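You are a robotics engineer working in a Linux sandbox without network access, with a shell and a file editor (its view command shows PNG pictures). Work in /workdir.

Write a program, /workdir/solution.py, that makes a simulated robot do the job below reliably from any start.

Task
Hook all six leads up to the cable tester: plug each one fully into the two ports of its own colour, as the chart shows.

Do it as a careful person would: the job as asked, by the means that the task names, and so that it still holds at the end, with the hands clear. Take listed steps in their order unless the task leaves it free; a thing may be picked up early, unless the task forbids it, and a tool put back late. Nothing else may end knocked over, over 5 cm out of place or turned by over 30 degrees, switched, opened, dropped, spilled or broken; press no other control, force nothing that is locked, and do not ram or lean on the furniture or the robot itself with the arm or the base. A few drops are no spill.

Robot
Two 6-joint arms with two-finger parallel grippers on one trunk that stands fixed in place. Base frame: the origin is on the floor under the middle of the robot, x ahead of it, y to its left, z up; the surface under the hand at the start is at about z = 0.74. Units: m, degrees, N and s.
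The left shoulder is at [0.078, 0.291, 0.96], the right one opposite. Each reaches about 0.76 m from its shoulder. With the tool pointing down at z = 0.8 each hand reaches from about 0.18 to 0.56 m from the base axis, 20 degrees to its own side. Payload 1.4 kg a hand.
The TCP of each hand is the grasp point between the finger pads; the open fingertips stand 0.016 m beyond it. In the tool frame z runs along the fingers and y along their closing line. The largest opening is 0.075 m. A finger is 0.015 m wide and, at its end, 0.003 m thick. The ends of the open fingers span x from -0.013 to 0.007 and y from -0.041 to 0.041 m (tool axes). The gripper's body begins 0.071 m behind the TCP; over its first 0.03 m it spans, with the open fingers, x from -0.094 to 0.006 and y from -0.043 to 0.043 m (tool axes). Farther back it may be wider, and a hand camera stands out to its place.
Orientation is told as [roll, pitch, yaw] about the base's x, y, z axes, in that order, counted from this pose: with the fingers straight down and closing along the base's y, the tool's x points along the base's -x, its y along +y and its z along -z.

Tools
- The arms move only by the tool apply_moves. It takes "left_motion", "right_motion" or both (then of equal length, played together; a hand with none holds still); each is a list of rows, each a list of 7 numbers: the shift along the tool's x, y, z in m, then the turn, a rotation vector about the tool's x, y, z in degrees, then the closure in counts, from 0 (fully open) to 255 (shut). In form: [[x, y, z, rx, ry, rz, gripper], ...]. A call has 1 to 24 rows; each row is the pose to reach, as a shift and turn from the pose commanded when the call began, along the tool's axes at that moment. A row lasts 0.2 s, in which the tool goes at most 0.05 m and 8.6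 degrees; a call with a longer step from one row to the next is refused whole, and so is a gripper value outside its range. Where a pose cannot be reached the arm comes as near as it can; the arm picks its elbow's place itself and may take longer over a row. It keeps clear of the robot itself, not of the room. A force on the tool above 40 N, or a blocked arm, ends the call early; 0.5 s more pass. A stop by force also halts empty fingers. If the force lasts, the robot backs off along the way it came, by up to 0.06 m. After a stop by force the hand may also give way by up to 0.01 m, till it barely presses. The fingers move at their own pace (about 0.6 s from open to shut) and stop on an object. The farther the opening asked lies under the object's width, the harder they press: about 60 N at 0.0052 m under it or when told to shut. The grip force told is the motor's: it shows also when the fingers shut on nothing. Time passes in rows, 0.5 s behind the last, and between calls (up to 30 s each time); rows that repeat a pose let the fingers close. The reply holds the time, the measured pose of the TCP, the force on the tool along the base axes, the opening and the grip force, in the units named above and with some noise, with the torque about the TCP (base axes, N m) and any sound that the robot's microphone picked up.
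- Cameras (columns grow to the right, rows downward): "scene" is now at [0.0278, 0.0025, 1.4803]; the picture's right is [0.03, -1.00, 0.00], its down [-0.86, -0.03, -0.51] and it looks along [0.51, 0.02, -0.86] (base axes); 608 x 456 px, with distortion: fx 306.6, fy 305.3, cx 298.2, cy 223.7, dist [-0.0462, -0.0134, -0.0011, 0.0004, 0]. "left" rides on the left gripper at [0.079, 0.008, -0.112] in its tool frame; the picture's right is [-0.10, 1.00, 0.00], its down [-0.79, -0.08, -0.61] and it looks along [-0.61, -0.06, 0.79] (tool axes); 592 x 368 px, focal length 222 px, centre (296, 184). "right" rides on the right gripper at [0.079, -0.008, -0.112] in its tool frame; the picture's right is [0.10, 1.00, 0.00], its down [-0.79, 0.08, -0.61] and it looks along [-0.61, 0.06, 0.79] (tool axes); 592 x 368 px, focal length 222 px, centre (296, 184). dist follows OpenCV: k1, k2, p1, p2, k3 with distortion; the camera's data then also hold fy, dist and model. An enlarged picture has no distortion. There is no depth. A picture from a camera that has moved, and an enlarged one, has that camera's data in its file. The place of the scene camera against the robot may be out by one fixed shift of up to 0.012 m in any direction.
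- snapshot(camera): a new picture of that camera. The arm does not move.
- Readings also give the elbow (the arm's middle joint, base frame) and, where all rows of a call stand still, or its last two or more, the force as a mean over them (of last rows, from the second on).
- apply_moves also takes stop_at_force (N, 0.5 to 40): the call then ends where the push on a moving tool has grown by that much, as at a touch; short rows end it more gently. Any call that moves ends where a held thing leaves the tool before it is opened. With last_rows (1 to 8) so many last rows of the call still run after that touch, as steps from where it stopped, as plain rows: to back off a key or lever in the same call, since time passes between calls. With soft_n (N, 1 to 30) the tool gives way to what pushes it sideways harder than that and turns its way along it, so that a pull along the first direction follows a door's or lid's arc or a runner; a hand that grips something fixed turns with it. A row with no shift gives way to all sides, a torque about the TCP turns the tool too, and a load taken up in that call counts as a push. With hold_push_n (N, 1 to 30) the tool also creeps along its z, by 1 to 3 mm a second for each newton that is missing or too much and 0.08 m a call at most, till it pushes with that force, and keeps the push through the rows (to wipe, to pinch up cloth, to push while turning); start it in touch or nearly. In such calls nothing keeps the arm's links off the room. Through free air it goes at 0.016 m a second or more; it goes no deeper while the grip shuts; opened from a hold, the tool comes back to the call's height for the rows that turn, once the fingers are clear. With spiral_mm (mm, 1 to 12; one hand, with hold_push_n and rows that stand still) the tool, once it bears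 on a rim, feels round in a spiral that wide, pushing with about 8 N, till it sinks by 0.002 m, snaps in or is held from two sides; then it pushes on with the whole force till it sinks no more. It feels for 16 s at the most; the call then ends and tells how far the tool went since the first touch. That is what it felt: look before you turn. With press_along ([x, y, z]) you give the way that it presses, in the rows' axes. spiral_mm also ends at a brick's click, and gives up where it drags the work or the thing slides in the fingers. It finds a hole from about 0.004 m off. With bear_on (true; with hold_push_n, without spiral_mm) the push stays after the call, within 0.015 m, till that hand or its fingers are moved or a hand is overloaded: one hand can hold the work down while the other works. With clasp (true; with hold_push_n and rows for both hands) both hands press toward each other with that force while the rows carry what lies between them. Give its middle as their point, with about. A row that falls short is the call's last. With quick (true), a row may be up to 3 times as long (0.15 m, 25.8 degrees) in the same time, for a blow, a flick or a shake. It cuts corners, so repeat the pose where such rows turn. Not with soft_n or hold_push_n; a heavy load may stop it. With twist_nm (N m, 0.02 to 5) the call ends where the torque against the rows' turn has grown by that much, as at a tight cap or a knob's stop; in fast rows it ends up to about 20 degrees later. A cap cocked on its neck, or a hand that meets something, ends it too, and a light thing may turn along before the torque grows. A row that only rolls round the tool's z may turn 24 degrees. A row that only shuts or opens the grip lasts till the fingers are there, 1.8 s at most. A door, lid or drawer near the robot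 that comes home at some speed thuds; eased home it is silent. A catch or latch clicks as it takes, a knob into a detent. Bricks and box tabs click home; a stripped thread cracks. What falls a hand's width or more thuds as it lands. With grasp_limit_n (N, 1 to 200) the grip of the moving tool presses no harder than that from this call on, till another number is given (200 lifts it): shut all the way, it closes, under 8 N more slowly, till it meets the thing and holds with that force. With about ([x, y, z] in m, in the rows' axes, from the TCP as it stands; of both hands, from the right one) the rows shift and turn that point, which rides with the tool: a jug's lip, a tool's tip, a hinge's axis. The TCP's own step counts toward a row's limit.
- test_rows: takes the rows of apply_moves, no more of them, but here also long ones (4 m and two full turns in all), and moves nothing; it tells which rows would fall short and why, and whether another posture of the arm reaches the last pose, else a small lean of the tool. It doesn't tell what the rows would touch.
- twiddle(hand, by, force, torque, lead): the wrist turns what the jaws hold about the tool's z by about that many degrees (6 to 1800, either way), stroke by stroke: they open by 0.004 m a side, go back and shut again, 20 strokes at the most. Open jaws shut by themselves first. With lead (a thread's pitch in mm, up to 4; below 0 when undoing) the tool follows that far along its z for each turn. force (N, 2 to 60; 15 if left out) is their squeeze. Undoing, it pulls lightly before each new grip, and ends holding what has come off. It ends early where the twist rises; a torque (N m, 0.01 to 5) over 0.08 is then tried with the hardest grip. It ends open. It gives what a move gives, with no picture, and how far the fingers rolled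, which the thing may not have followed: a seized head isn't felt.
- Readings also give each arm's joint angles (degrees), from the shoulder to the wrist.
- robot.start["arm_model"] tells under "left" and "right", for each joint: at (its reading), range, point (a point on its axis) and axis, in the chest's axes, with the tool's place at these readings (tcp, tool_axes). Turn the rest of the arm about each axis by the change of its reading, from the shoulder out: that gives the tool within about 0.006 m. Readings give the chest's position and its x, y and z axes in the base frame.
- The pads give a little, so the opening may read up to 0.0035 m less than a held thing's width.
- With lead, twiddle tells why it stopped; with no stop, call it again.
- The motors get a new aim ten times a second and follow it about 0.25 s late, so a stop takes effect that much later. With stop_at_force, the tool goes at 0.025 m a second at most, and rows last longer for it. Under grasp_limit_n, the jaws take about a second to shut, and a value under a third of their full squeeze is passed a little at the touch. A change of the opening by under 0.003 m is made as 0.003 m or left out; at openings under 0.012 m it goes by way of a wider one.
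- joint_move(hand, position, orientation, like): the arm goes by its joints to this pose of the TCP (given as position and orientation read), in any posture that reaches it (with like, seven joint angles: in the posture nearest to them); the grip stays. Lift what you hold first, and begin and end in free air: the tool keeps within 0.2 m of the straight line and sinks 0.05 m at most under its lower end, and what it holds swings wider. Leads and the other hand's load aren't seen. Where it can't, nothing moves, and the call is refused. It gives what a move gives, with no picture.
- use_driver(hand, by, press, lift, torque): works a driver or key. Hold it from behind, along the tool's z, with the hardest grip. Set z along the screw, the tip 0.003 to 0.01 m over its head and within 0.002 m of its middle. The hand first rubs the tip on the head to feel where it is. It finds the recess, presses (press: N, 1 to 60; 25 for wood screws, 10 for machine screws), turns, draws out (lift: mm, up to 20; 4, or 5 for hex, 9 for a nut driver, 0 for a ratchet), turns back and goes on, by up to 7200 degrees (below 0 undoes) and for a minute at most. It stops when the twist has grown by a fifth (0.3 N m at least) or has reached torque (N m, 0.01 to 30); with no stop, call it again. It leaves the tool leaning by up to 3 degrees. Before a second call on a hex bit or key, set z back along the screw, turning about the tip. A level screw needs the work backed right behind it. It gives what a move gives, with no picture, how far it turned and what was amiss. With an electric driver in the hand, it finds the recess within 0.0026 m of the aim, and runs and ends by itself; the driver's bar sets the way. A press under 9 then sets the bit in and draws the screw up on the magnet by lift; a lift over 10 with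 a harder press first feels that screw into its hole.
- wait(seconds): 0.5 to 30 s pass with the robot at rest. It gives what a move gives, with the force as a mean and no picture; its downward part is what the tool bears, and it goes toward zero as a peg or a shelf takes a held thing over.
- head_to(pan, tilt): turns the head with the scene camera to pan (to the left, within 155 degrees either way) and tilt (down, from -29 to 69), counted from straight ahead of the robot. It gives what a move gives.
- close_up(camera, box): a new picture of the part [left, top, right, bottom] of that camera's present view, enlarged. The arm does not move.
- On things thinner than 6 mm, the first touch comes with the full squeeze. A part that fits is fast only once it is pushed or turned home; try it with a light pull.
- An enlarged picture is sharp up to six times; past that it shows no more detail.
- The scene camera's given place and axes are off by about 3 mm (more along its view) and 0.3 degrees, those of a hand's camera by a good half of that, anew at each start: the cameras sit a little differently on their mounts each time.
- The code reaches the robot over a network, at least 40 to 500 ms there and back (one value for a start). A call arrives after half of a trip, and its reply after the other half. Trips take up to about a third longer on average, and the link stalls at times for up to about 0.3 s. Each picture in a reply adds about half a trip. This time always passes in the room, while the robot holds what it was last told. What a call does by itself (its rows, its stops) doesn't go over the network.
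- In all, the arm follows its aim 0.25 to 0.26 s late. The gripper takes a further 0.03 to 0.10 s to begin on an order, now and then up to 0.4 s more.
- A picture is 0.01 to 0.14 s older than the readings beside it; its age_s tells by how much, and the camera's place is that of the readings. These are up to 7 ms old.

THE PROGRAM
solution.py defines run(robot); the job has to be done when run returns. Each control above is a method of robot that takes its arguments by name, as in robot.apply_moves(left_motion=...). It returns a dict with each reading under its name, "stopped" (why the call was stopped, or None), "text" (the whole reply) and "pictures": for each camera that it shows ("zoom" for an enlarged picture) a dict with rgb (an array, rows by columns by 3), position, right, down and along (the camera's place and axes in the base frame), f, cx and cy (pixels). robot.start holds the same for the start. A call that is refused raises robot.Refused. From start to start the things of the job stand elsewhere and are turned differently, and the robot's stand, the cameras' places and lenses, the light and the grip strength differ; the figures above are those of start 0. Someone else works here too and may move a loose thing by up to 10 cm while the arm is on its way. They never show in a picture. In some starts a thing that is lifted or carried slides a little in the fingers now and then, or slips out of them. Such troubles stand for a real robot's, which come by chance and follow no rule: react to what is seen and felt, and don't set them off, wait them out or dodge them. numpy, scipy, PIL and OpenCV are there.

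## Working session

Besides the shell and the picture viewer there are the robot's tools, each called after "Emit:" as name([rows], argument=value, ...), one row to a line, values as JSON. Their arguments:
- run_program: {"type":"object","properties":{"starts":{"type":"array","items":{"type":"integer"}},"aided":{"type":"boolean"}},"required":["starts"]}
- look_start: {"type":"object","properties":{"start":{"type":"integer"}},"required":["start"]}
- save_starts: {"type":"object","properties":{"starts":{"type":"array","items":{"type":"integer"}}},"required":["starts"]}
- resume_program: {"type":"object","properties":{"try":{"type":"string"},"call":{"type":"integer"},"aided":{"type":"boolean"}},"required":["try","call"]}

Start 0 reads:
time_s: 0.0
left_position: [0.3008, 0.1497, 0.9995]
left_orientation: [0.2, -0.6, -0.7]
left_force: [-0.6, 0.9, 0.5]
left_ft_torque: [-0.01, -0.02, 0.02]
left_gripper_width: 0.0749
left_gripper_force: 0.0
left_joint angles: [28.1, 10.7, 0.0, 88.3, 80.6, 90.4, 27.5]
left_elbow: [0.1211, 0.267, 1.2189]
right_position: [0.2654, -0.449, 0.9982]
right_orientation: [-0.2, 0.6, -0.5]
right_force: [-0.3, -0.1, -0.2]
right_ft_torque: [-0.03, -0.01, 0.01]
right_gripper_width: 0.0749
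right_gripper_force: 0.2
right_joint angles: [-30.6, 4.5, 0.0, 96.0, 79.9, 90.5, -30.2]
right_elbow: [0.0951, -0.3211, 1.223]
chest position: [0.0, -0.0, 0.96]
chest axes: [[1.0, -0.0004, 0.0], [0.0004, 1.0, 0.0], [0.0, 0.0, 1.0]]
head pan, tilt: [2.0, 59.1]
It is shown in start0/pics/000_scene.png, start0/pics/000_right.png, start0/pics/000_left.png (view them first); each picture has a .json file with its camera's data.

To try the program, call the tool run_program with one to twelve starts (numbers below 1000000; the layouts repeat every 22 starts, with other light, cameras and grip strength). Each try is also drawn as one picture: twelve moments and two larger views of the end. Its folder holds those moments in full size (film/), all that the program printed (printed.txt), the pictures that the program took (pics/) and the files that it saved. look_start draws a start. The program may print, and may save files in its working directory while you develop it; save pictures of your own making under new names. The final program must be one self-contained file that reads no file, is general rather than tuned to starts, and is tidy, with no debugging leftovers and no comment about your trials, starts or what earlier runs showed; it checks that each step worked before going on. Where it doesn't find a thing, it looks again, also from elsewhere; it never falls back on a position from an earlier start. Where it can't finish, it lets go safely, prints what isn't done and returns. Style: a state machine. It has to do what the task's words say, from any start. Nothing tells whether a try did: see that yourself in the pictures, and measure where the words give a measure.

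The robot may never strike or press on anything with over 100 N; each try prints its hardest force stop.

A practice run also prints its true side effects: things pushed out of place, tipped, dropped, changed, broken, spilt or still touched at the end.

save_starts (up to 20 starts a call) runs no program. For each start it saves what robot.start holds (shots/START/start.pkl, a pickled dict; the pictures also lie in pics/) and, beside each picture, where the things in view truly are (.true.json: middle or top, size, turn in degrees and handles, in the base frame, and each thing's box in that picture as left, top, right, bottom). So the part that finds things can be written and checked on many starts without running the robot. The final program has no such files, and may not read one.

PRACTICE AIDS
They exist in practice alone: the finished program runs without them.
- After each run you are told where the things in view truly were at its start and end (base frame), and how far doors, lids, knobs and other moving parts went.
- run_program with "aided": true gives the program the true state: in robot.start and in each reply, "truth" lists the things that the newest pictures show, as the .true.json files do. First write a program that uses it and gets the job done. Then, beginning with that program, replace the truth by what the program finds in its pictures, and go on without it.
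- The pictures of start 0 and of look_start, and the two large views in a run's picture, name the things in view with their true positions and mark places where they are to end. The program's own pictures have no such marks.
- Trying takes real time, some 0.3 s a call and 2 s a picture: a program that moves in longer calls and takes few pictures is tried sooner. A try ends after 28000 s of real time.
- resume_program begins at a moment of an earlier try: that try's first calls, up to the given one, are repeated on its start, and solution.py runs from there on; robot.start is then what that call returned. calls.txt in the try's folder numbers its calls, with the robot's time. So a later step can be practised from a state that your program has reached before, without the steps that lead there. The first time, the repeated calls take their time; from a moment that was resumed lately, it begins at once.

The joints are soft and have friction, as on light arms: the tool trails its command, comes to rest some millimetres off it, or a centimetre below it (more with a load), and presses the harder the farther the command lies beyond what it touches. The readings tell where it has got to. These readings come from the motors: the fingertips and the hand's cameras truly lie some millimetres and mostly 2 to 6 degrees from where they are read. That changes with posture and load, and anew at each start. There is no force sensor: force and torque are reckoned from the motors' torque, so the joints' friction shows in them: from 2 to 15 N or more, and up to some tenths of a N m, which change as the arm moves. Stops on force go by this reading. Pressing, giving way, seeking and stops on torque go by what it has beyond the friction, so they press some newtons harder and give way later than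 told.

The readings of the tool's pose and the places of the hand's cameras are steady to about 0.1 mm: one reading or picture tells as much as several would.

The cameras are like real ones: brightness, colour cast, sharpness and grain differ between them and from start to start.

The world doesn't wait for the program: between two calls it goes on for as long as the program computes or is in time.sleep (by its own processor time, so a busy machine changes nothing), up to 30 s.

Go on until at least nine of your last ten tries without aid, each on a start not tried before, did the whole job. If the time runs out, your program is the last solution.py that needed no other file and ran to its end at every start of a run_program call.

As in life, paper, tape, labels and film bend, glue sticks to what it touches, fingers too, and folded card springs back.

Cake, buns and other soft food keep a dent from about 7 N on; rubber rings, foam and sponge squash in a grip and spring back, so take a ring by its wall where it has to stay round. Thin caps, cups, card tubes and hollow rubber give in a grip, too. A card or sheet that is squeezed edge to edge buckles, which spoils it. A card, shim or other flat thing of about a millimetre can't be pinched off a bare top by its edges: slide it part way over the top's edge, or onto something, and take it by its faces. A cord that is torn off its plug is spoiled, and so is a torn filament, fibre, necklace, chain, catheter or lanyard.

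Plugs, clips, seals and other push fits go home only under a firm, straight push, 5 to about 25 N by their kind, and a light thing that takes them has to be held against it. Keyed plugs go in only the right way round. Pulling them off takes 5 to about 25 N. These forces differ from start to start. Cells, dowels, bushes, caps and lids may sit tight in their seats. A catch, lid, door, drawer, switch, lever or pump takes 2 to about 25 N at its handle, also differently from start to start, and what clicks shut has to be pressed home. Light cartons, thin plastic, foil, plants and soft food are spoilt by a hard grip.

```bash
cd /workdir && ls -laR . | head -50 && cat start0/pics/*.json; nproc; free -g; python3 -c "import cv2, scipy, numpy, sys; print(cv2.__version__, scipy.__version__, numpy.__version__, sys.version)"
```

```text
.:
total 16
drwxr-xr-x  4 agent agent 4096 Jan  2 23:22 .
drwxr-xr-x 22 root  root  4096 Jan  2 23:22 ..
drwxr-xr-x  2 agent agent 4096 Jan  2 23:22 pics
drwxr-xr-x  3 agent agent 4096 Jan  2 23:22 start0

./pics:
total 8
drwxr-xr-x 2 agent agent 4096 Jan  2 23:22 .
drwxr-xr-x 4 agent agent 4096 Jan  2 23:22 ..

./start0:
total 12
drwxr-xr-x 3 agent agent 4096 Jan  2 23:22 .
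drwxr-xr-x 4 agent agent 4096 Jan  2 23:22 ..
drwxr-xr-x 2 agent agent 4096 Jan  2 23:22 pics

./start0/pics:
total 1040
drwxr-xr-x 2 agent agent   4096 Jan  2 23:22 .
drwxr-xr-x 3 agent agent   4096 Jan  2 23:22 ..
-rw-r--r-- 1 agent agent    199 Jan  1  1970 000_left.json
-rw-r--r-- 1 agent agent 335449 Jan  1  1970 000_left.png
-rw-r--r-- 1 agent agent    199 Jan  1  1970 000_right.json
-rw-r--r-- 1 agent agent 348841 Jan  1  1970 000_right.png
-rw-r--r-- 1 agent agent    278 Jan  1  1970 000_scene.json
-rw-r--r-- 1 agent agent 355256 Jan  1  1970 000_scene.png
{"position": [0.2201, 0.1573, 1.1111], "right": [0.1087, 0.9941, 0.0042], "down": [0.7799, -0.0878, 0.6198], "along": [0.6165, -0.0641, -0.7847], "f": 222.5, "cx": 296.0, "cy": 184.0, "age_s": 0.018}{"position": [0.1874, -0.4558, 1.1114], "right": [-0.0892, 0.996, -0.0032], "down": [0.7934, 0.0731, 0.6043], "along": [0.6021, 0.0515, -0.7968], "f": 222.5, "cx": 296.0, "cy": 184.0, "age_s": 0.023}{"position": [0.0278, 0.0025, 1.4803], "right": [0.0337, -0.9994, 0.0], "down": [-0.8578, -0.0289, -0.5131], "along": [0.5129, 0.0173, -0.8583], "f": 306.6, "cx": 298.2, "cy": 223.7, "fy": 305.3, "dist": [-0.0462, -0.0134, -0.0011, 0.0004, 0], "model": "radial", "age_s": 0.019}2
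               total        used        free      shared  buff/cache   available
Mem:               3           0           3           0           0           3
Swap:              0           0           0
4.12.0 1.16.1 2.3.5 3.13.15 (main, Aug  5 2026, 12:25:43) [GCC 15.3.0]
```

View /workdir/start0/pics/000_scene.png

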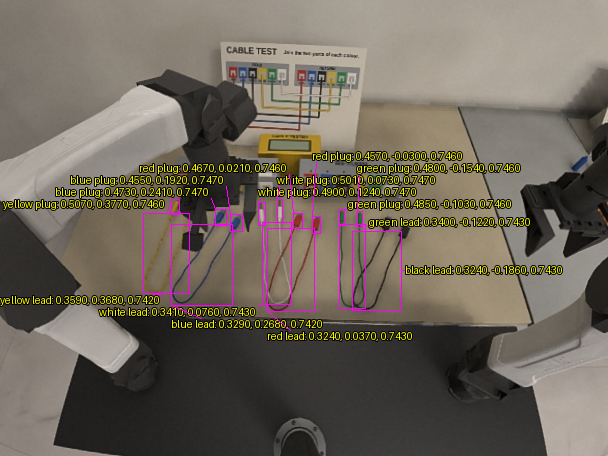

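View /workdir/start0/pics/000_right.png

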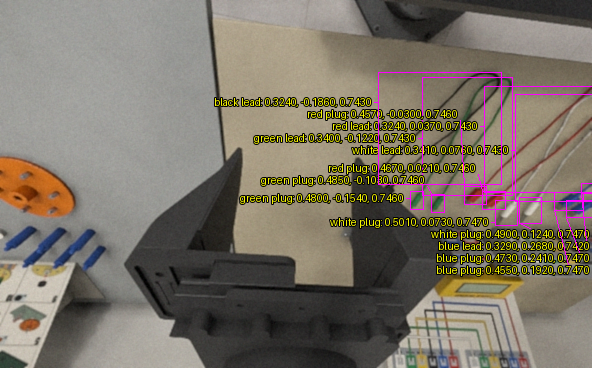

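View /workdir/start0/pics/000_left.png

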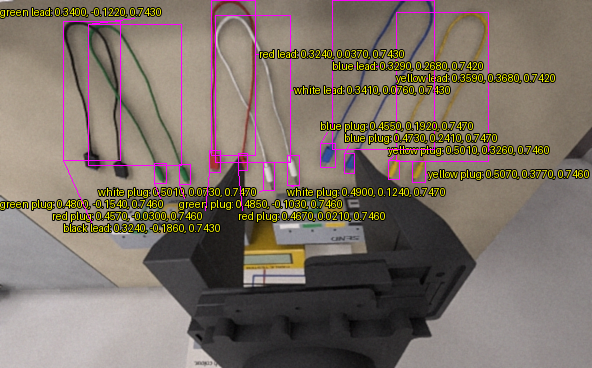

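Emit:
save_starts(starts=[0,1,2,3,4,5,6,7,8,9,10])

```text
shots/0: start.pkl, pics/000_scene.true.json, pics/000_right.true.json, pics/000_left.true.json
shots/1: start.pkl, pics/000_scene.true.json, pics/000_right.true.json, pics/000_left.true.json
shots/2: start.pkl, pics/000_scene.true.json, pics/000_right.true.json, pics/000_left.true.json
shots/3: start.pkl, pics/000_scene.true.json, pics/000_right.true.json, pics/000_left.true.json
shots/4: start.pkl, pics/000_scene.true.json, pics/000_right.true.json, pics/000_left.true.json
shots/5: start.pkl, pics/000_scene.true.json, pics/000_right.true.json, pics/000_left.true.json
shots/6: start.pkl, pics/000_scene.true.json, pics/000_right.true.json, pics/000_left.true.json
shots/7: start.pkl, pics/000_scene.true.json, pics/000_right.true.json, pics/000_left.true.json
shots/8: start.pkl, pics/000_scene.true.json, pics/000_right.true.json, pics/000_left.true.json
shots/9: start.pkl, pics/000_scene.true.json, pics/000_right.true.json, pics/000_left.true.json
shots/10: start.pkl, pics/000_scene.true.json, pics/000_right.true.json, pics/000_left.true.json
```

```bash
cd /workdir && ls -R shots/0; cat shots/0/pics/000_scene.true.json; echo; python3 -c "
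import pickle
d=pickle.load(open('shots/0/start.pkl','rb'))
for k,v in d.items():
    if k=='pictures':
        for c,p in v.items():
            print(c,{a:(b if a!='rgb' else b.shape) for a,b in p.items()})
    else: print(k,repr(v))
"
```

```text
shots/0:
pics
start.pkl

shots/0/pics:
000_left.json
000_left.png
000_left.true.json
000_right.json
000_right.png
000_right.true.json
000_scene.json
000_scene.png
000_scene.true.json
{"time_s": 0.0, "things": [{"name": "white lead", "centre": [0.341, 0.076, 0.743], "corners": [[0.248, 0.038, 0.743], [0.465, 0.071, 0.747], [0.454, 0.119, 0.747], [0.237, 0.074, 0.746]], "top_z": 0.747, "box": [262, 222, 291, 304]}, {"name": "white plug", "centre": [0.49, 0.124, 0.747], "size": [0.014, 0.014, 0.076], "yaw": -81.0, "tilt": 90, "foot_top_z": [0.739, 0.755], "box": [258, 202, 265, 225]}, {"name": "white plug", "centre": [0.501, 0.073, 0.747], "size": [0.014, 0.014, 0.076], "yaw": -87.0, "tilt": 90, "foot_top_z": [0.739, 0.755], "box": [277, 199, 282, 222]}, {"name": "yellow lead", "centre": [0.359, 0.368, 0.742], "corners": [[0.476, 0.329, 0.746], [0.482, 0.38, 0.746], [0.264, 0.399, 0.742], [0.256, 0.357, 0.742]], "top_z": 0.746, "box": [143, 213, 189, 293]}, {"name": "yellow plug", "centre": [0.507, 0.377, 0.746], "size": [0.012, 0.012, 0.054], "yaw": -97.0, "tilt": 90, "foot_top_z": [0.74, 0.752], "box": [171, 199, 179, 214]}, {"name": "yellow plug", "centre": [0.501, 0.326, 0.746], "size": [0.012, 0.012, 0.054], "yaw": -97.0, "tilt": 90, "foot_top_z": [0.74, 0.752]}, {"name": "green lead", "centre": [0.34, -0.122, 0.743], "corners": [[0.458, -0.152, 0.746], [0.462, -0.102, 0.746], [0.236, -0.103, 0.742], [0.239, -0.138, 0.742]], "top_z": 0.746, "box": [339, 224, 365, 308]}, {"name": "green plug", "centre": [0.485, -0.103, 0.746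], "size": [0.013, 0.013, 0.05], "yaw": -93.0, "tilt": 90, "foot_top_z": [0.74, 0.753], "box": [339, 209, 344, 225]}, {"name": "green plug", "centre": [0.48, -0.154, 0.746], "size": [0.013, 0.013, 0.05], "yaw": -96.0, "tilt": 90, "foot_top_z": [0.74, 0.753], "box": [357, 211, 362, 227]}, {"name": "blue lead", "centre": [0.329, 0.268, 0.742], "corners": [[0.432, 0.201, 0.747], [0.45, 0.249, 0.747], [0.243, 0.321, 0.742], [0.227, 0.288, 0.742]], "top_z": 0.747, "box": [171, 224, 232, 305]}, {"name": "blue plug", "centre": [0.473, 0.241, 0.747], "size": [0.016, 0.014, 0.053], "yaw": -111.0, "tilt": 90, "foot_top_z": [0.74, 0.754], "box": [215, 209, 226, 225]}, {"name": "blue plug", "centre": [0.455, 0.192, 0.747], "size": [0.016, 0.014, 0.053], "yaw": -111.0, "tilt": 90, "foot_top_z": [0.74, 0.754], "box": [230, 214, 242, 231]}, {"name": "red lead", "centre": [0.324, 0.037, 0.743], "corners": [[0.434, -0.025, 0.746], [0.445, 0.028, 0.746], [0.234, 0.085, 0.742], [0.22, 0.046, 0.742]], "top_z": 0.746, "box": [267, 228, 314, 311]}, {"name": "red plug", "centre": [0.467, 0.021, 0.746], "size": [0.018, 0.012, 0.051], "yaw": -109.0, "tilt": 90, "foot_top_z": [0.74, 0.752], "box": [293, 213, 302, 228]}, {"name": "red plug", "centre": [0.457, -0.03, 0.746], "size": [0.018, 0.012, 0.051], "yaw": -104.0, "tilt": 90, "foot_top_z": [0.74, 0.752], "box": [312, 216, 320, 233]}, {"name": "black lead", "centre": [0.324, -0.186, 0.743], "corners": [[0.419, -0.262, 0.746], [0.444, -0.219, 0.746], [0.239, -0.124, 0.746], [0.228, -0.162, 0.744]], "top_z": 0.746, "box": [352, 231, 401, 310]}]}
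stopped None
text 'time_s: 0.0\nleft_position: [0.3008, 0.1497, 0.9995]\nleft_orientation: [0.2, -0.6, -0.7]\nleft_force: [-0.6, 0.9, 0.5]\nleft_ft_torque: [-0.01, -0.02, 0.02]\nleft_gripper_width: 0.0749\nleft_gripper_force: 0.0\nleft_joint angles: [28.1, 10.7, 0.0, 88.3, 80.6, 90.4, 27.5]\nleft_elbow: [0.1211, 0.267, 1.2189]\nright_position: [0.2654, -0.449, 0.9982]\nright_orientation: [-0.2, 0.6, -0.5]\nright_force: [-0.3, -0.1, -0.2]\nright_ft_torque: [-0.03, -0.01, 0.01]\nright_gripper_width: 0.0749\nright_gripper_force: 0.2\nright_joint angles: [-30.6, 4.5, 0.0, 96.0, 79.9, 90.5, -30.2]\nright_elbow: [0.0951, -0.3211, 1.223]\nchest position: [0.0, -0.0, 0.96]\nchest axes: [[1.0, -0.0004, 0.0], [0.0004, 1.0, 0.0], [0.0, 0.0, 1.0]]\nhead pan, tilt: [2.0, 59.1]'
time_s 0.0
left_position [0.3008, 0.1497, 0.9995]
left_orientation [0.2, -0.6, -0.7]
left_force [-0.6, 0.9, 0.5]
left_ft_torque [-0.01, -0.02, 0.02]
left_gripper_width 0.0749
left_gripper_force 0.0
left_joint angles [28.1, 10.7, 0.0, 88.3, 80.6, 90.4, 27.5]
left_elbow [0.1211, 0.267, 1.2189]
right_position [0.2654, -0.449, 0.9982]
right_orientation [-0.2, 0.6, -0.5]
right_force [-0.3, -0.1, -0.2]
right_ft_torque [-0.03, -0.01, 0.01]
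right_gripper_width 0.0749
right_gripper_force 0.2
right_joint angles [-30.6, 4.5, 0.0, 96.0, 79.9, 90.5, -30.2]
right_elbow [0.0951, -0.3211, 1.223]
chest position [0.0, -0.0, 0.96]
chest axes [[1.0, -0.0004, 0.0], [0.0004, 1.0, 0.0], [0.0, 0.0, 1.0]]
head pan, tilt [2.0, 59.1]
scene {'position': array([0.0278, 0.0025, 1.4803]), 'right': array([ 0.0337, -0.9994,  0.    ]), 'down': array([-0.8578, -0.0289, -0.5131]), 'along': array([ 0.5129,  0.0173, -0.8583]), 'f': 306.6, 'cx': 298.2, 'cy': 223.7, 'fy': 305.3, 'dist': array([-0.0462, -0.0134, -0.0011,  0.0004,  0.    ]), 'model': 'radial', 'age_s': 0.019, 'rgb': (456, 608, 3)}
right {'position': array([ 0.1874, -0.4558,  1.1114]), 'right': array([-0.0892,  0.996 , -0.0032]), 'down': array([0.7934, 0.0731, 0.6043]), 'along': array([ 0.6021,  0.0515, -0.7968]), 'f': 222.5, 'cx': 296.0, 'cy': 184.0, 'age_s': 0.023, 'rgb': (368, 592, 3)}
left {'position': array([0.2201, 0.1573, 1.1111]), 'right': array([0.1087, 0.9941, 0.0042]), 'down': array([ 0.7799, -0.0878,  0.6198]), 'along': array([ 0.6165, -0.0641, -0.7847]), 'f': 222.5, 'cx': 296.0, 'cy': 184.0, 'age_s': 0.018, 'rgb': (368, 592, 3)}
arm_model {'left': {'at': [28.11, 10.71, 0.0, 88.27, 80.6, 90.42, 27.48], 'range': [[-148.0, 173.0], [-88.0, 118.0], [0.0, 0.0], [2.0, 175.0], [-88.0, 88.0], [2.0, 178.0], [-118.0, 118.0]], 'point': [[0.06, 0.3, -0.0409], [0.0776, 0.2906, 0.0], [0.0776, 0.2906, 0.0], [0.1209, 0.2674, 0.2594], [0.3426, 0.149, 0.2804], [0.378, 0.1302, 0.2067], [0.3435, 0.1489, 0.1711]], 'axis': [[0.0, 0.0, -1.0], [0.4711, 0.8821, 0.0], [0.0, 0.0, 0.0], [0.4711, 0.8821, 0.0], [0.4711, 0.8821, 0.0], [0.882, -0.4711, 0.0073], [-0.0099, -0.0031, 0.9999]], 'slides': [False, False, False, False, False, False, False], 'tcp': [0.3008, 0.1498, 0.0397], 'tool_axes':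 [[-0.9999, 0.011, -0.0099], [0.0109, 0.9999, 0.0032], [0.0099, 0.0031, -0.9999]]}, 'right': {'at': [-30.62, 4.46, 0.0, 95.95, 79.95, 90.47, -30.15], 'range': [[-148.0, 173.0], [-88.0, 118.0], [0.0, 0.0], [2.0, 175.0], [-88.0, 88.0], [2.0, 178.0], [-118.0, 118.0]], 'point': [[0.06, -0.3, -0.0409], [0.0772, -0.3102, 0.0], [0.0772, -0.3102, 0.0], [0.0949, -0.3206, 0.2632], [0.3116, -0.4489, 0.2779], [0.3452, -0.4688, 0.2037], [0.3108, -0.4488, 0.1686]], 'axis': [[0.0, 0.0, 1.0], [0.5094, 0.8605, 0.0], [0.0, 0.0, 0.0], [0.5094, 0.8605, 0.0], [0.5094, 0.8605, 0.0], [-0.8605, 0.5094, 0.0063], [-0.0097, -0.0039, -0.9999]], 'slides': [False, False, False, False, False, False, False], 'tcp': [0.2656, -0.449, 0.0381], 'tool_axes': [[-0.9999, 0.0082, 0.0096], [0.0082, 1.0, -0.004], [-0.0097, -0.0039, -0.9999]]}}
```

```bash
cd /workdir && mkdir -p v && python3 -c "
import pickle,cv2,numpy as np
ims=[]
for s in range(11):
    d=pickle.load(open(f'shots/{s}/start.pkl','rb'))
    ims.append(d['pictures']['scene']['rgb'][:,:,::-1])
    print(s,ims[-1].shape,d['left_position'],d['right_position'],d['head pan, tilt'],d['chest position'],d['pictures']['scene']['f'], d['pictures']['scene']['position'])
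cv2.imwrite('v/a.png',np.vstack([np.hstack(ims[0:3]),np.hstack(ims[3:6]),np.hstack(ims[6:9])]))
cv2.imwrite('v/b.png',cv2.resize(ims[0][30:330,120:460],None,fx=4,fy=4,interpolation=cv2.INTER_CUBIC))
"
```

```text
0 (456, 608, 3) [0.3008, 0.1497, 0.9995] [0.2654, -0.449, 0.9982] [2.0, 59.1] [0.0, -0.0, 0.96] 306.6 [0.0278 0.0025 1.4803]
1 (456, 608, 3) [0.3087, 0.127, 1.0005] [0.2917, -0.1678, 1.0329] [-4.2, 61.7] [0.0001, -0.0, 0.9602] 309.2 [ 0.0241 -0.0052  1.477 ]
2 (456, 608, 3) [0.307, 0.3732, 0.9951] [0.2636, -0.2946, 0.9995] [-20.0, 63.4] [0.0001, -0.0001, 0.9599] 331.5 [ 0.0179 -0.0233  1.475 ]
3 (456, 608, 3) [0.3116, 0.1205, 1.0] [0.2975, -0.1551, 0.9997] [-8.6, 60.8] [0.0001, -0.0001, 0.9601] 323.9 [ 0.0247 -0.0106  1.4782]
4 (456, 608, 3) [0.2737, 0.0211, 1.0006] [0.3264, -0.2224, 0.9997] [-11.0, 60.2] [0.0, 0.0, 0.96] 348.4 [ 0.025  -0.0138  1.479 ]
5 (456, 608, 3) [0.3122, 0.118, 1.0003] [0.3107, -0.125, 1.0001] [6.7, 60.1] [0.0, 0.0001, 0.96] 341.9 [0.026  0.0084 1.4791]
6 (456, 608, 3) [0.3137, 0.1189, 1.0002] [0.2517, -0.4752, 0.9994] [8.2, 65.6] [0.0, 0.0001, 0.96] 311.9 [0.0181 0.0092 1.4724]
7 (456, 608, 3) [0.3133, 0.1211, 1.0] [0.2988, -0.149, 1.0] [12.8, 61.4] [-0.0001, 0.0, 0.9598] 310.9 [0.023  0.0156 1.4773]
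8 (456, 608, 3) [0.2692, 0.0522, 1.0001] [0.3355, -0.2743, 0.9998] [-12.2, 60.3] [0.0, 0.0, 0.9601] 330.9 [ 0.0245 -0.0153  1.4788]
9 (456, 608, 3) [0.3065, 0.1363, 0.9999] [0.311, -0.1222, 1.0004] [5.7, 60.4] [-0.0001, -0.0001, 0.96] 307.4 [0.0258 0.0071 1.4787]
10 (456, 608, 3) [0.3025, 0.3852, 0.9974] [0.3001, -0.257, 0.9999] [-15.8, 60.0] [0.0, -0.0, 0.96] 339.3 [ 0.0238 -0.0198  1.4791]
```

View /workdir/v/a.png

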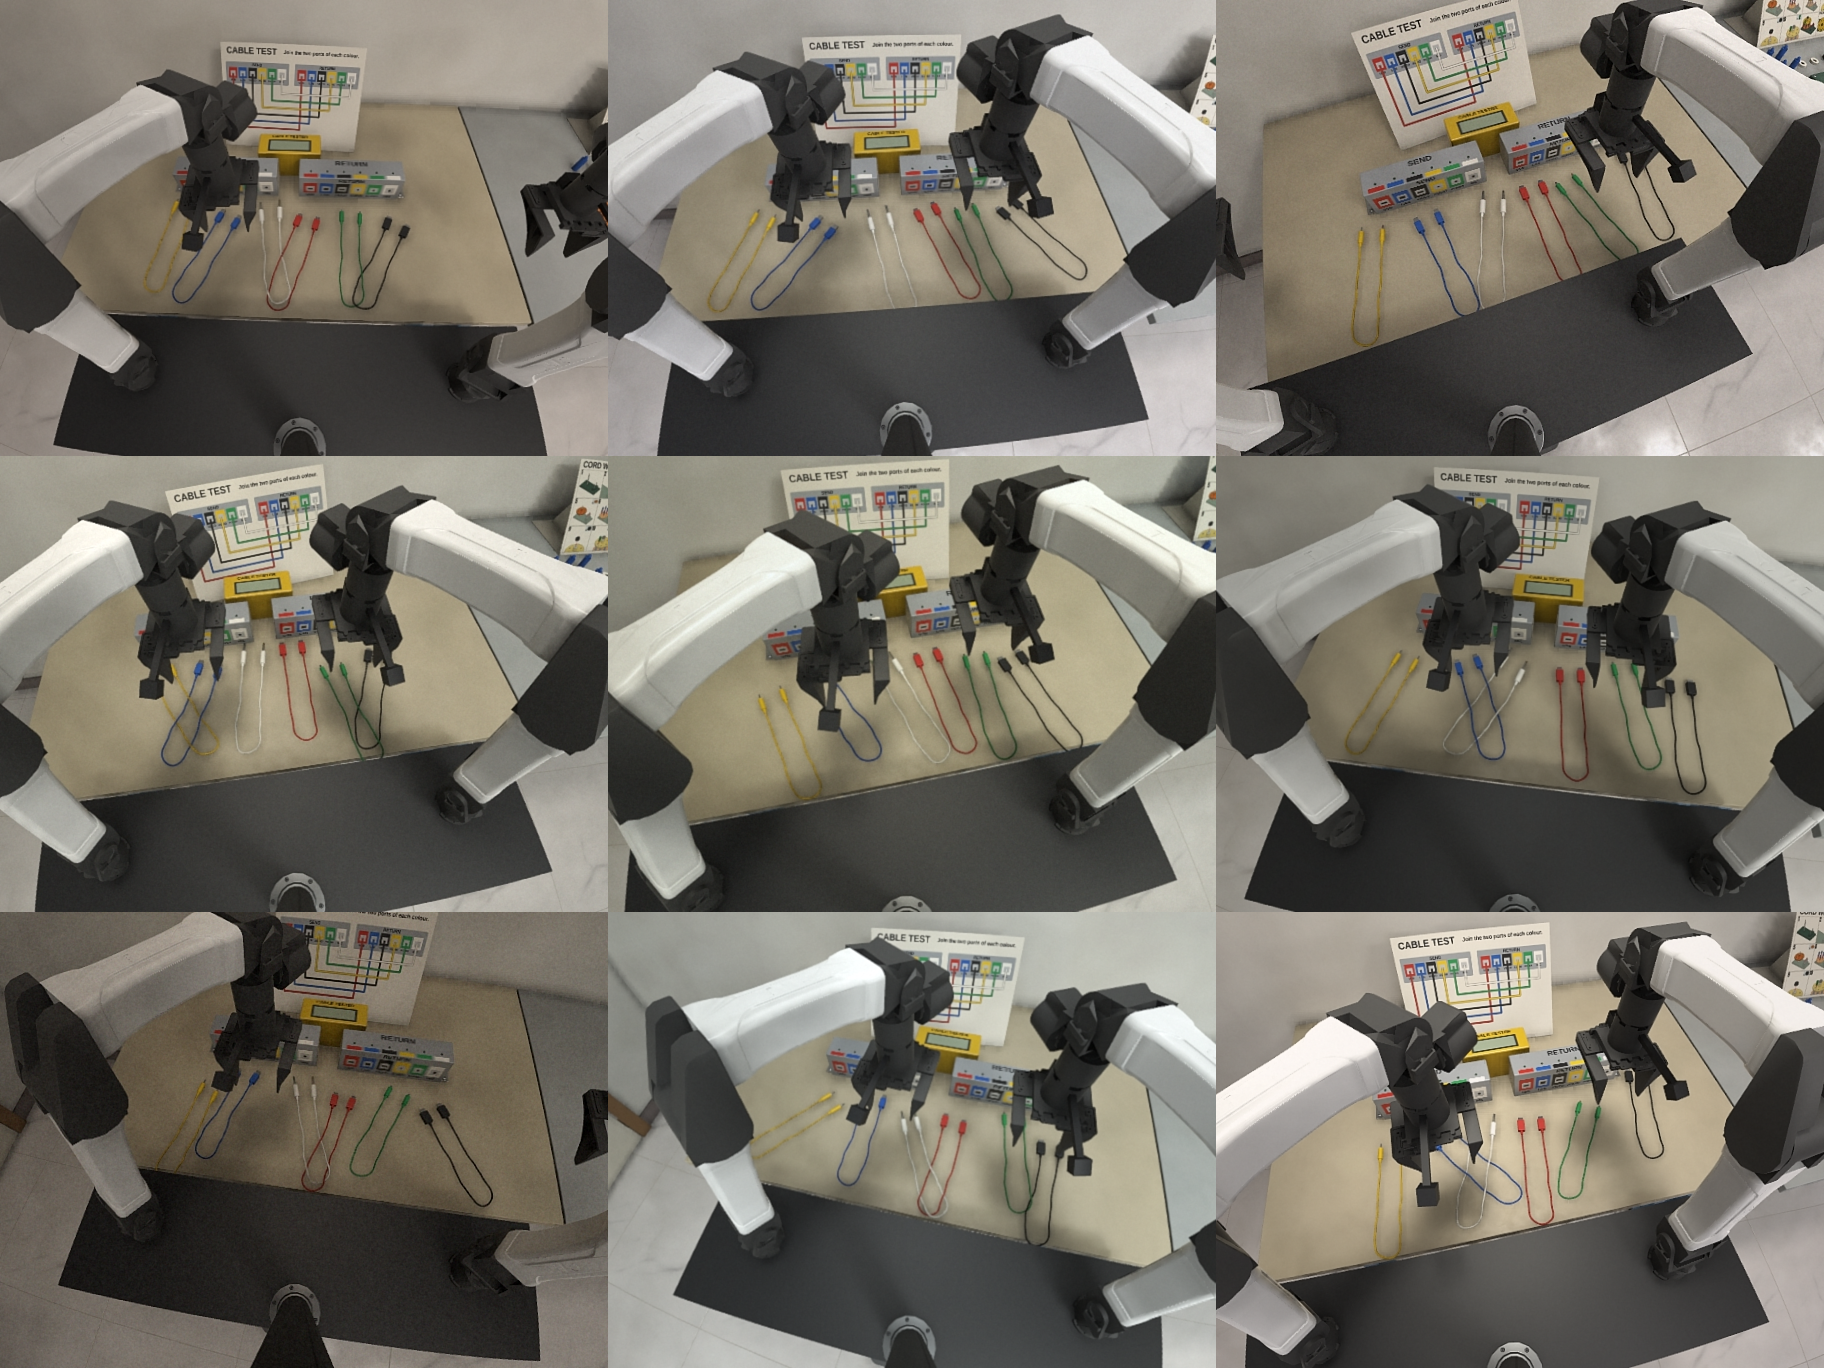

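View /workdir/v/b.png

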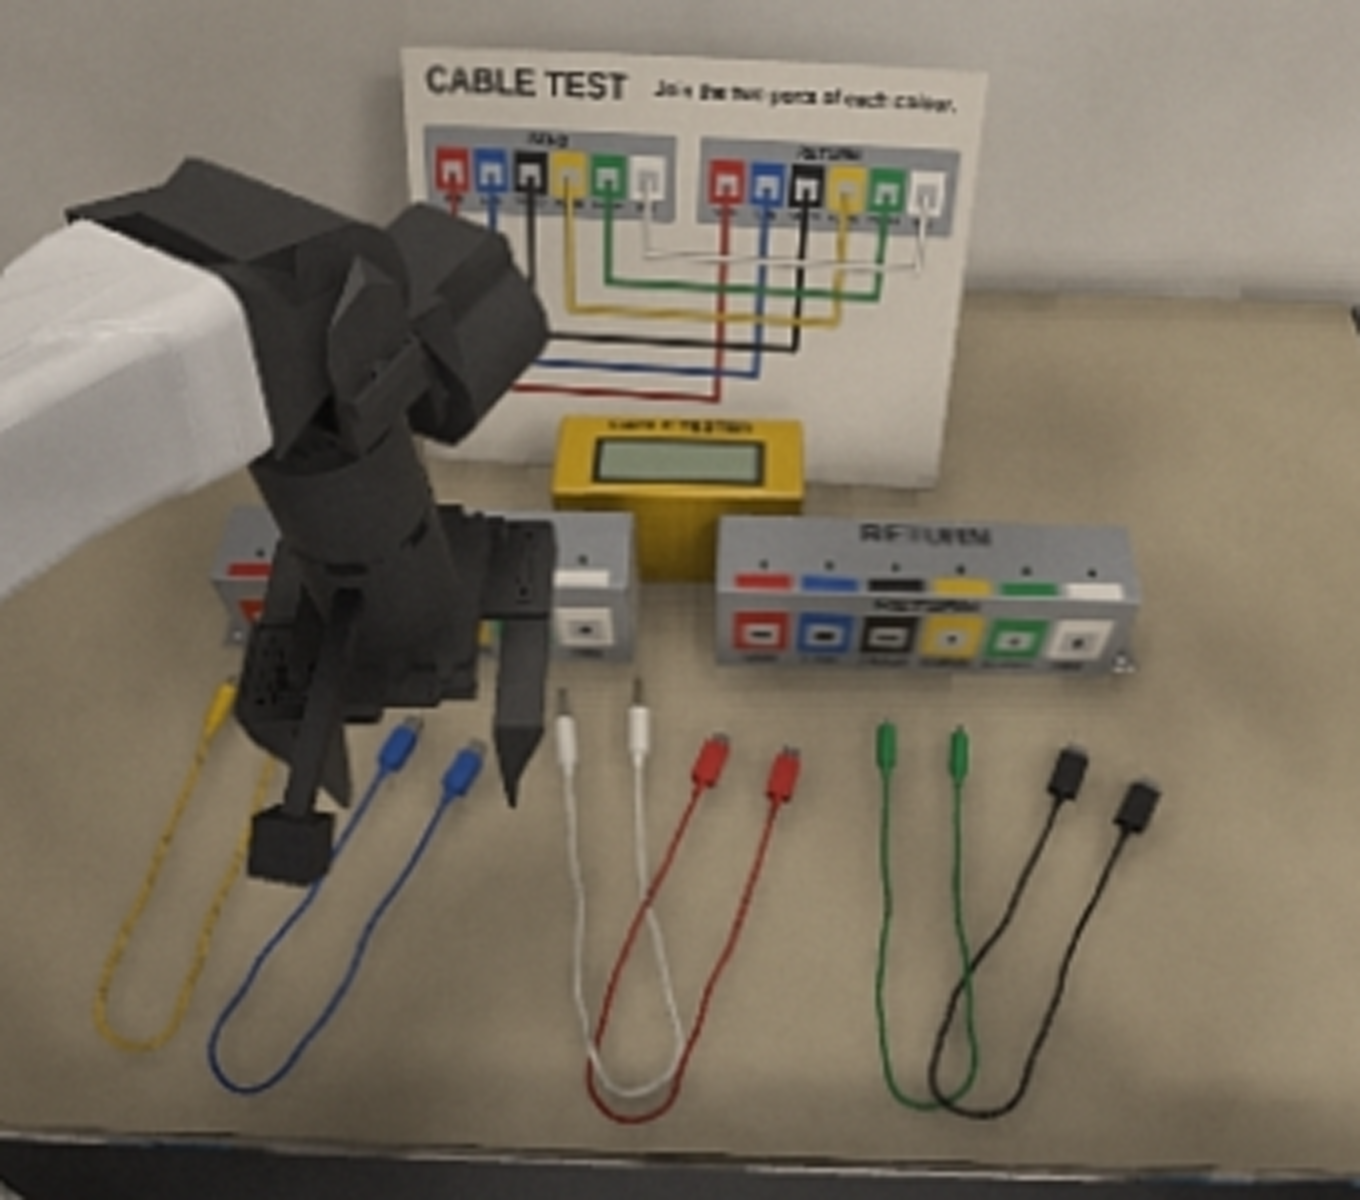

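```bash
cd /workdir && cat > solution.py <<'EOF'
import numpy as np, pickle, cv2, time
from scipy.spatial.transform import Rotation as Rot

def run(robot):
    s = robot.start
    print([m for m in dir(robot) if not m.startswith('_')])
    r = robot.joint_move(hand='left', position=[0.28,0.5,1.0], orientation=[0,0,0])
    print(r['text'])
    print(r.keys())
    r = robot.snapshot(camera='scene')
    print(r['text'])
    for t in r['truth']: print(t)
    out=[r]
    for box in ([170,140,280,222],[295,140,405,222],[215,35,375,155],[140,185,250,267],[240,185,340,260],[325,190,425,265], [296,160,356,205],[346,160,406,205]):
        r = robot.close_up(camera='scene', box=box)
        print(r['text'])
        print({k:(v if k!='rgb' else v.shape) for k,v in r['pictures']['zoom'].items()})
        out.append(r)
    for t in r['truth']: print(t)
    r = robot.apply_moves(left_motion=[[0,0,0.01,0,0,0,0]])
    print(r['text']); print(r.keys(), r['pictures'].keys())
    r = robot.test_rows(left_motion=[[0,0,0.01,0,0,0,0],[0.8,0,0.01,0,0,0,0]])
    print(r)
    pickle.dump(out,open('out.pkl','wb'))
EOF
python3 - <<'EOF'
import json
for s in range(11):
    seen={}
    for c in ('scene','left','right'):
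        for t in json.load(open(f'/workdir/shots/{s}/pics/000_{c}.true.json'))['things']:
            if 'lead' in t['name']: continue
            seen[(t['name'],tuple(t.get('centre',t.get('top',[]))))]=t
    print(s)
    for k in sorted(seen):
        t=seen[k]; print('  ',{a:b for a,b in t.items() if a not in('box',)})
    if s==2: break
EOF
```

```text
0
   {'name': 'blue plug', 'centre': [0.455, 0.192, 0.747], 'size': [0.016, 0.014, 0.053], 'yaw': -111.0, 'tilt': 90, 'foot_top_z': [0.74, 0.754]}
   {'name': 'blue plug', 'centre': [0.473, 0.241, 0.747], 'size': [0.016, 0.014, 0.053], 'yaw': -111.0, 'tilt': 90, 'foot_top_z': [0.74, 0.754]}
   {'name': 'green plug', 'centre': [0.48, -0.154, 0.746], 'size': [0.013, 0.013, 0.05], 'yaw': -96.0, 'tilt': 90, 'foot_top_z': [0.74, 0.753]}
   {'name': 'green plug', 'centre': [0.485, -0.103, 0.746], 'size': [0.013, 0.013, 0.05], 'yaw': -93.0, 'tilt': 90, 'foot_top_z': [0.74, 0.753]}
   {'name': 'red plug', 'centre': [0.457, -0.03, 0.746], 'size': [0.018, 0.012, 0.051], 'yaw': -104.0, 'tilt': 90, 'foot_top_z': [0.74, 0.752]}
   {'name': 'red plug', 'centre': [0.467, 0.021, 0.746], 'size': [0.018, 0.012, 0.051], 'yaw': -109.0, 'tilt': 90, 'foot_top_z': [0.74, 0.752]}
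   {'name': 'white plug', 'centre': [0.49, 0.124, 0.747], 'size': [0.014, 0.014, 0.076], 'yaw': -81.0, 'tilt': 90, 'foot_top_z': [0.739, 0.755]}
   {'name': 'white plug', 'centre': [0.501, 0.073, 0.747], 'size': [0.014, 0.014, 0.076], 'yaw': -87.0, 'tilt': 90, 'foot_top_z': [0.739, 0.755]}
   {'name': 'yellow plug', 'centre': [0.501, 0.326, 0.746], 'size': [0.012, 0.012, 0.054], 'yaw': -97.0, 'tilt': 90, 'foot_top_z': [0.74, 0.752]}
   {'name': 'yellow plug', 'centre': [0.507, 0.377, 0.746], 'size': [0.012, 0.012, 0.054], 'yaw': -97.0, 'tilt': 90, 'foot_top_z': [0.74, 0.752]}
1
   {'name': 'blue plug', 'centre': [0.398, 0.163, 0.747], 'size': [0.016, 0.014, 0.053], 'yaw': -128.0, 'tilt': 90, 'foot_top_z': [0.74, 0.754]}
   {'name': 'blue plug', 'centre': [0.43, 0.204, 0.747], 'size': [0.016, 0.014, 0.053], 'yaw': -128.0, 'tilt': 90, 'foot_top_z': [0.74, 0.754]}
   {'name': 'green plug', 'centre': [0.428, -0.179, 0.746], 'size': [0.013, 0.013, 0.05], 'yaw': -79.0, 'tilt': 90, 'foot_top_z': [0.74, 0.753]}
   {'name': 'green plug', 'centre': [0.438, -0.23, 0.746], 'size': [0.013, 0.013, 0.05], 'yaw': -79.0, 'tilt': 90, 'foot_top_z': [0.74, 0.753]}
   {'name': 'red plug', 'centre': [0.432, -0.073, 0.746], 'size': [0.018, 0.012, 0.051], 'yaw': -70.0, 'tilt': 90, 'foot_top_z': [0.74, 0.752]}
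   {'name': 'red plug', 'centre': [0.449, -0.122, 0.746], 'size': [0.018, 0.012, 0.051], 'yaw': -70.0, 'tilt': 90, 'foot_top_z': [0.74, 0.752]}
   {'name': 'white plug', 'centre': [0.426, 0.058, 0.747], 'size': [0.014, 0.014, 0.076], 'yaw': -79.0, 'tilt': 90, 'foot_top_z': [0.74, 0.754]}
   {'name': 'white plug', 'centre': [0.436, 0.007, 0.747], 'size': [0.014, 0.014, 0.076], 'yaw': -79.0, 'tilt': 90, 'foot_top_z': [0.74, 0.754]}
   {'name': 'yellow plug', 'centre': [0.443, 0.324, 0.746], 'size': [0.012, 0.012, 0.054], 'yaw': -111.0, 'tilt': 90, 'foot_top_z': [0.74, 0.752]}
   {'name': 'yellow plug', 'centre': [0.461, 0.373, 0.746], 'size': [0.012, 0.012, 0.054], 'yaw': -111.0, 'tilt': 90, 'foot_top_z': [0.74, 0.752]}
2
   {'name': 'blue plug', 'centre': [0.433, 0.075, 0.747], 'size': [0.016, 0.014, 0.053], 'yaw': -81.0, 'tilt': 90, 'foot_top_z': [0.74, 0.754]}
   {'name': 'blue plug', 'centre': [0.44, 0.024, 0.747], 'size': [0.016, 0.014, 0.053], 'yaw': -84.0, 'tilt': 90, 'foot_top_z': [0.74, 0.754]}
   {'name': 'green plug', 'centre': [0.415, -0.291, 0.746], 'size': [0.013, 0.013, 0.05], 'yaw': -77.0, 'tilt': 90, 'foot_top_z': [0.74, 0.753]}
   {'name': 'green plug', 'centre': [0.426, -0.341, 0.746], 'size': [0.013, 0.013, 0.05], 'yaw': -77.0, 'tilt': 90, 'foot_top_z': [0.74, 0.753]}
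   {'name': 'red plug', 'centre': [0.433, -0.249, 0.746], 'size': [0.018, 0.012, 0.051], 'yaw': -91.0, 'tilt': 90, 'foot_top_z': [0.74, 0.752]}
   {'name': 'red plug', 'centre': [0.434, -0.197, 0.746], 'size': [0.018, 0.012, 0.051], 'yaw': -91.0, 'tilt': 90, 'foot_top_z': [0.74, 0.752]}
   {'name': 'white plug', 'centre': [0.425, -0.137, 0.747], 'size': [0.014, 0.014, 0.076], 'yaw': -110.0, 'tilt': 90, 'foot_top_z': [0.74, 0.754]}
   {'name': 'white plug', 'centre': [0.441, -0.089, 0.747], 'size': [0.014, 0.014, 0.076], 'yaw': -110.0, 'tilt': 90, 'foot_top_z': [0.74, 0.754]}
   {'name': 'yellow plug', 'centre': [0.442, 0.166, 0.746], 'size': [0.012, 0.012, 0.054], 'yaw': -103.0, 'tilt': 90, 'foot_top_z': [0.74, 0.752]}
   {'name': 'yellow plug', 'centre': [0.454, 0.216, 0.746], 'size': [0.012, 0.012, 0.054], 'yaw': -103.0, 'tilt': 90, 'foot_top_z': [0.74, 0.752]}
```

Emit:
run_program(starts=[0], aided=true)

```text
start 0: the program ran to its end; ended at 4 s after 12 calls; force stops 0; side effects: none; picture: runs/002_start0/film.png
truly, at the start (base frame, m): white lead middle [0.341, 0.076, 0.743]; white plug middle [0.49, 0.124, 0.747], turned -81.0 degrees; white plug middle [0.501, 0.073, 0.747], turned -87.0 degrees; yellow lead middle [0.359, 0.368, 0.742]; yellow plug middle [0.507, 0.377, 0.746], turned -97.0 degrees; yellow plug middle [0.501, 0.326, 0.746], turned -97.0 degrees; green lead middle [0.34, -0.122, 0.743]; green plug middle [0.485, -0.103, 0.746], turned -93.0 degrees; green plug middle [0.48, -0.154, 0.746], turned -96.0 degrees; blue lead middle [0.329, 0.268, 0.742]; blue plug middle [0.473, 0.241, 0.747], turned -111.0 degrees; blue plug middle [0.455, 0.192, 0.747], turned -111.0 degrees; red lead middle [0.324, 0.037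, 0.743]; red plug middle [0.467, 0.021, 0.746], turned -109.0 degrees; red plug middle [0.457, -0.03, 0.746], turned -104.0 degrees; black lead middle [0.324, -0.186, 0.743]
truly, at the end (base frame, m): white lead middle [0.341, 0.076, 0.743]; white plug middle [0.49, 0.124, 0.747], turned -81.0 degrees; white plug middle [0.501, 0.073, 0.747], turned -87.0 degrees; yellow lead middle [0.359, 0.368, 0.742]; yellow plug middle [0.507, 0.377, 0.746], turned -97.0 degrees; yellow plug middle [0.501, 0.326, 0.746], turned -97.0 degrees; green lead middle [0.34, -0.122, 0.743]; green plug middle [0.485, -0.103, 0.746], turned -93.0 degrees; green plug middle [0.48, -0.154, 0.746], turned -96.0 degrees; blue lead middle [0.329, 0.268, 0.742]; blue plug middle [0.473, 0.241, 0.747], turned -111.0 degrees; blue plug middle [0.455, 0.192, 0.747], turned -111.0 degrees; red lead middle [0.324, 0.037, 0.743]; red plug middle [0.467, 0.021, 0.746], turned -109.0 degrees; red plug middle [0.457, -0.03, 0.746], turned -104.0 degrees; black lead middle [0.324, -0.186, 0.743]
', 'centre': [0.341, 0.076, 0.743], 'corners': [[0.248, 0.038, 0.743], [0.465, 0.071, 0.747], [0.454, 0.119, 0.747], [0.237, 0.074, 0.746]], 'top_z': 0.747}, {'name': 'white plug', 'centre': [0.49, 0.124, 0.747], 'size': [0.014, 0.014, 0.076], 'yaw': -81.0, 'tilt': 90, 'foot_top_z': [0.739, 0.755]}, {'name': 'white plug', 'centre': [0.501, 0.073, 0.747], 'size': [0.014, 0.014, 0.076], 'yaw': -87.0, 'tilt': 90, 'foot_top_z': [0.739, 0.755]}, {'name': 'yellow lead', 'centre': [0.359, 0.368, 0.742], 'corners': [[0.476, 0.329, 0.746], [0.482, 0.38, 0.746], [0.264, 0.399, 0.742], [0.256, 0.357, 0.742]], 'top_z': 0.746}, {'name': 'yellow plug', 'centre': [0.507, 0.377, 0.746], 'size': [0.012, 0.012, 0.054], 'yaw':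 -97.0, 'tilt': 90, 'foot_top_z': [0.74, 0.752]}, {'name': 'yellow plug', 'centre': [0.501, 0.326, 0.746], 'size': [0.012, 0.012, 0.054], 'yaw': -97.0, 'tilt': 90, 'foot_top_z': [0.74, 0.752]}, {'name': 'green lead', 'centre': [0.34, -0.122, 0.743], 'corners': [[0.458, -0.152, 0.746], [0.462, -0.102, 0.746], [0.236, -0.103, 0.742], [0.239, -0.138, 0.742]], 'top_z': 0.746}, {'name': 'green plug', 'centre': [0.485, -0.103, 0.746], 'size': [0.013, 0.013, 0.05], 'yaw': -93.0, 'tilt': 90, 'foot_top_z': [0.74, 0.753]}, {'name': 'green plug', 'centre': [0.48, -0.154, 0.746], 'size': [0.013, 0.013, 0.05], 'yaw': -96.0, 'tilt': 90, 'foot_top_z': [0.74, 0.753]}, {'name': 'blue lead', 'centre': [0.329, 0.268, 0.742], 'corners': [[0.432, 0.201, 0.747], [0.45, 0.249, 0.747], [0.243, 0.321, 0.742], [0.227, 0.288, 0.742]], 'top_z': 0.747}, {'name': 'blue plug', 'centre': [0.473, 0.241, 0.747], 'size': [0.016, 0.014, 0.053], 'yaw': -111.0, 'tilt': 90, 'foot_top_z': [0.74, 0.754]}, {'name': 'blue plug', 'centre': [0.455, 0.192, 0.747], 'size': [0.016, 0.014, 0.053], 'yaw': -111.0, 'tilt': 90, 'foot_top_z': [0.74, 0.754]}, {'name': 'red lead', 'centre': [0.324, 0.037, 0.743], 'corners': [[0.434, -0.025, 0.746], [0.445, 0.028, 0.746], [0.234, 0.085, 0.742], [0.22, 0.046, 0.742]], 'top_z': 0.746}, {'name': 'red plug', 'centre': [0.467, 0.021, 0.746], 'size': [0.018, 0.012, 0.051], 'yaw': -109.0, 'tilt': 90, 'foot_top_z': [0.74, 0.752]}, {'name': 'red plug', 'centre': [0.457, -0.03, 0.746], 'size': [0.018, 0.012, 0.051], 'yaw': -104.0, 'tilt': 90, 'foot_top_z': [0.74, 0.752]}, {'name': 'black lead', 'centre': [0.324, -0.186, 0.743], 'corners': [[0.419, -0.262, 0.746], [0.444, -0.219, 0.746], [0.239, -0.124, 0.746], [0.228, -0.162, 0.744]], 'top_z': 0.746}], 'pictures': {}}
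```

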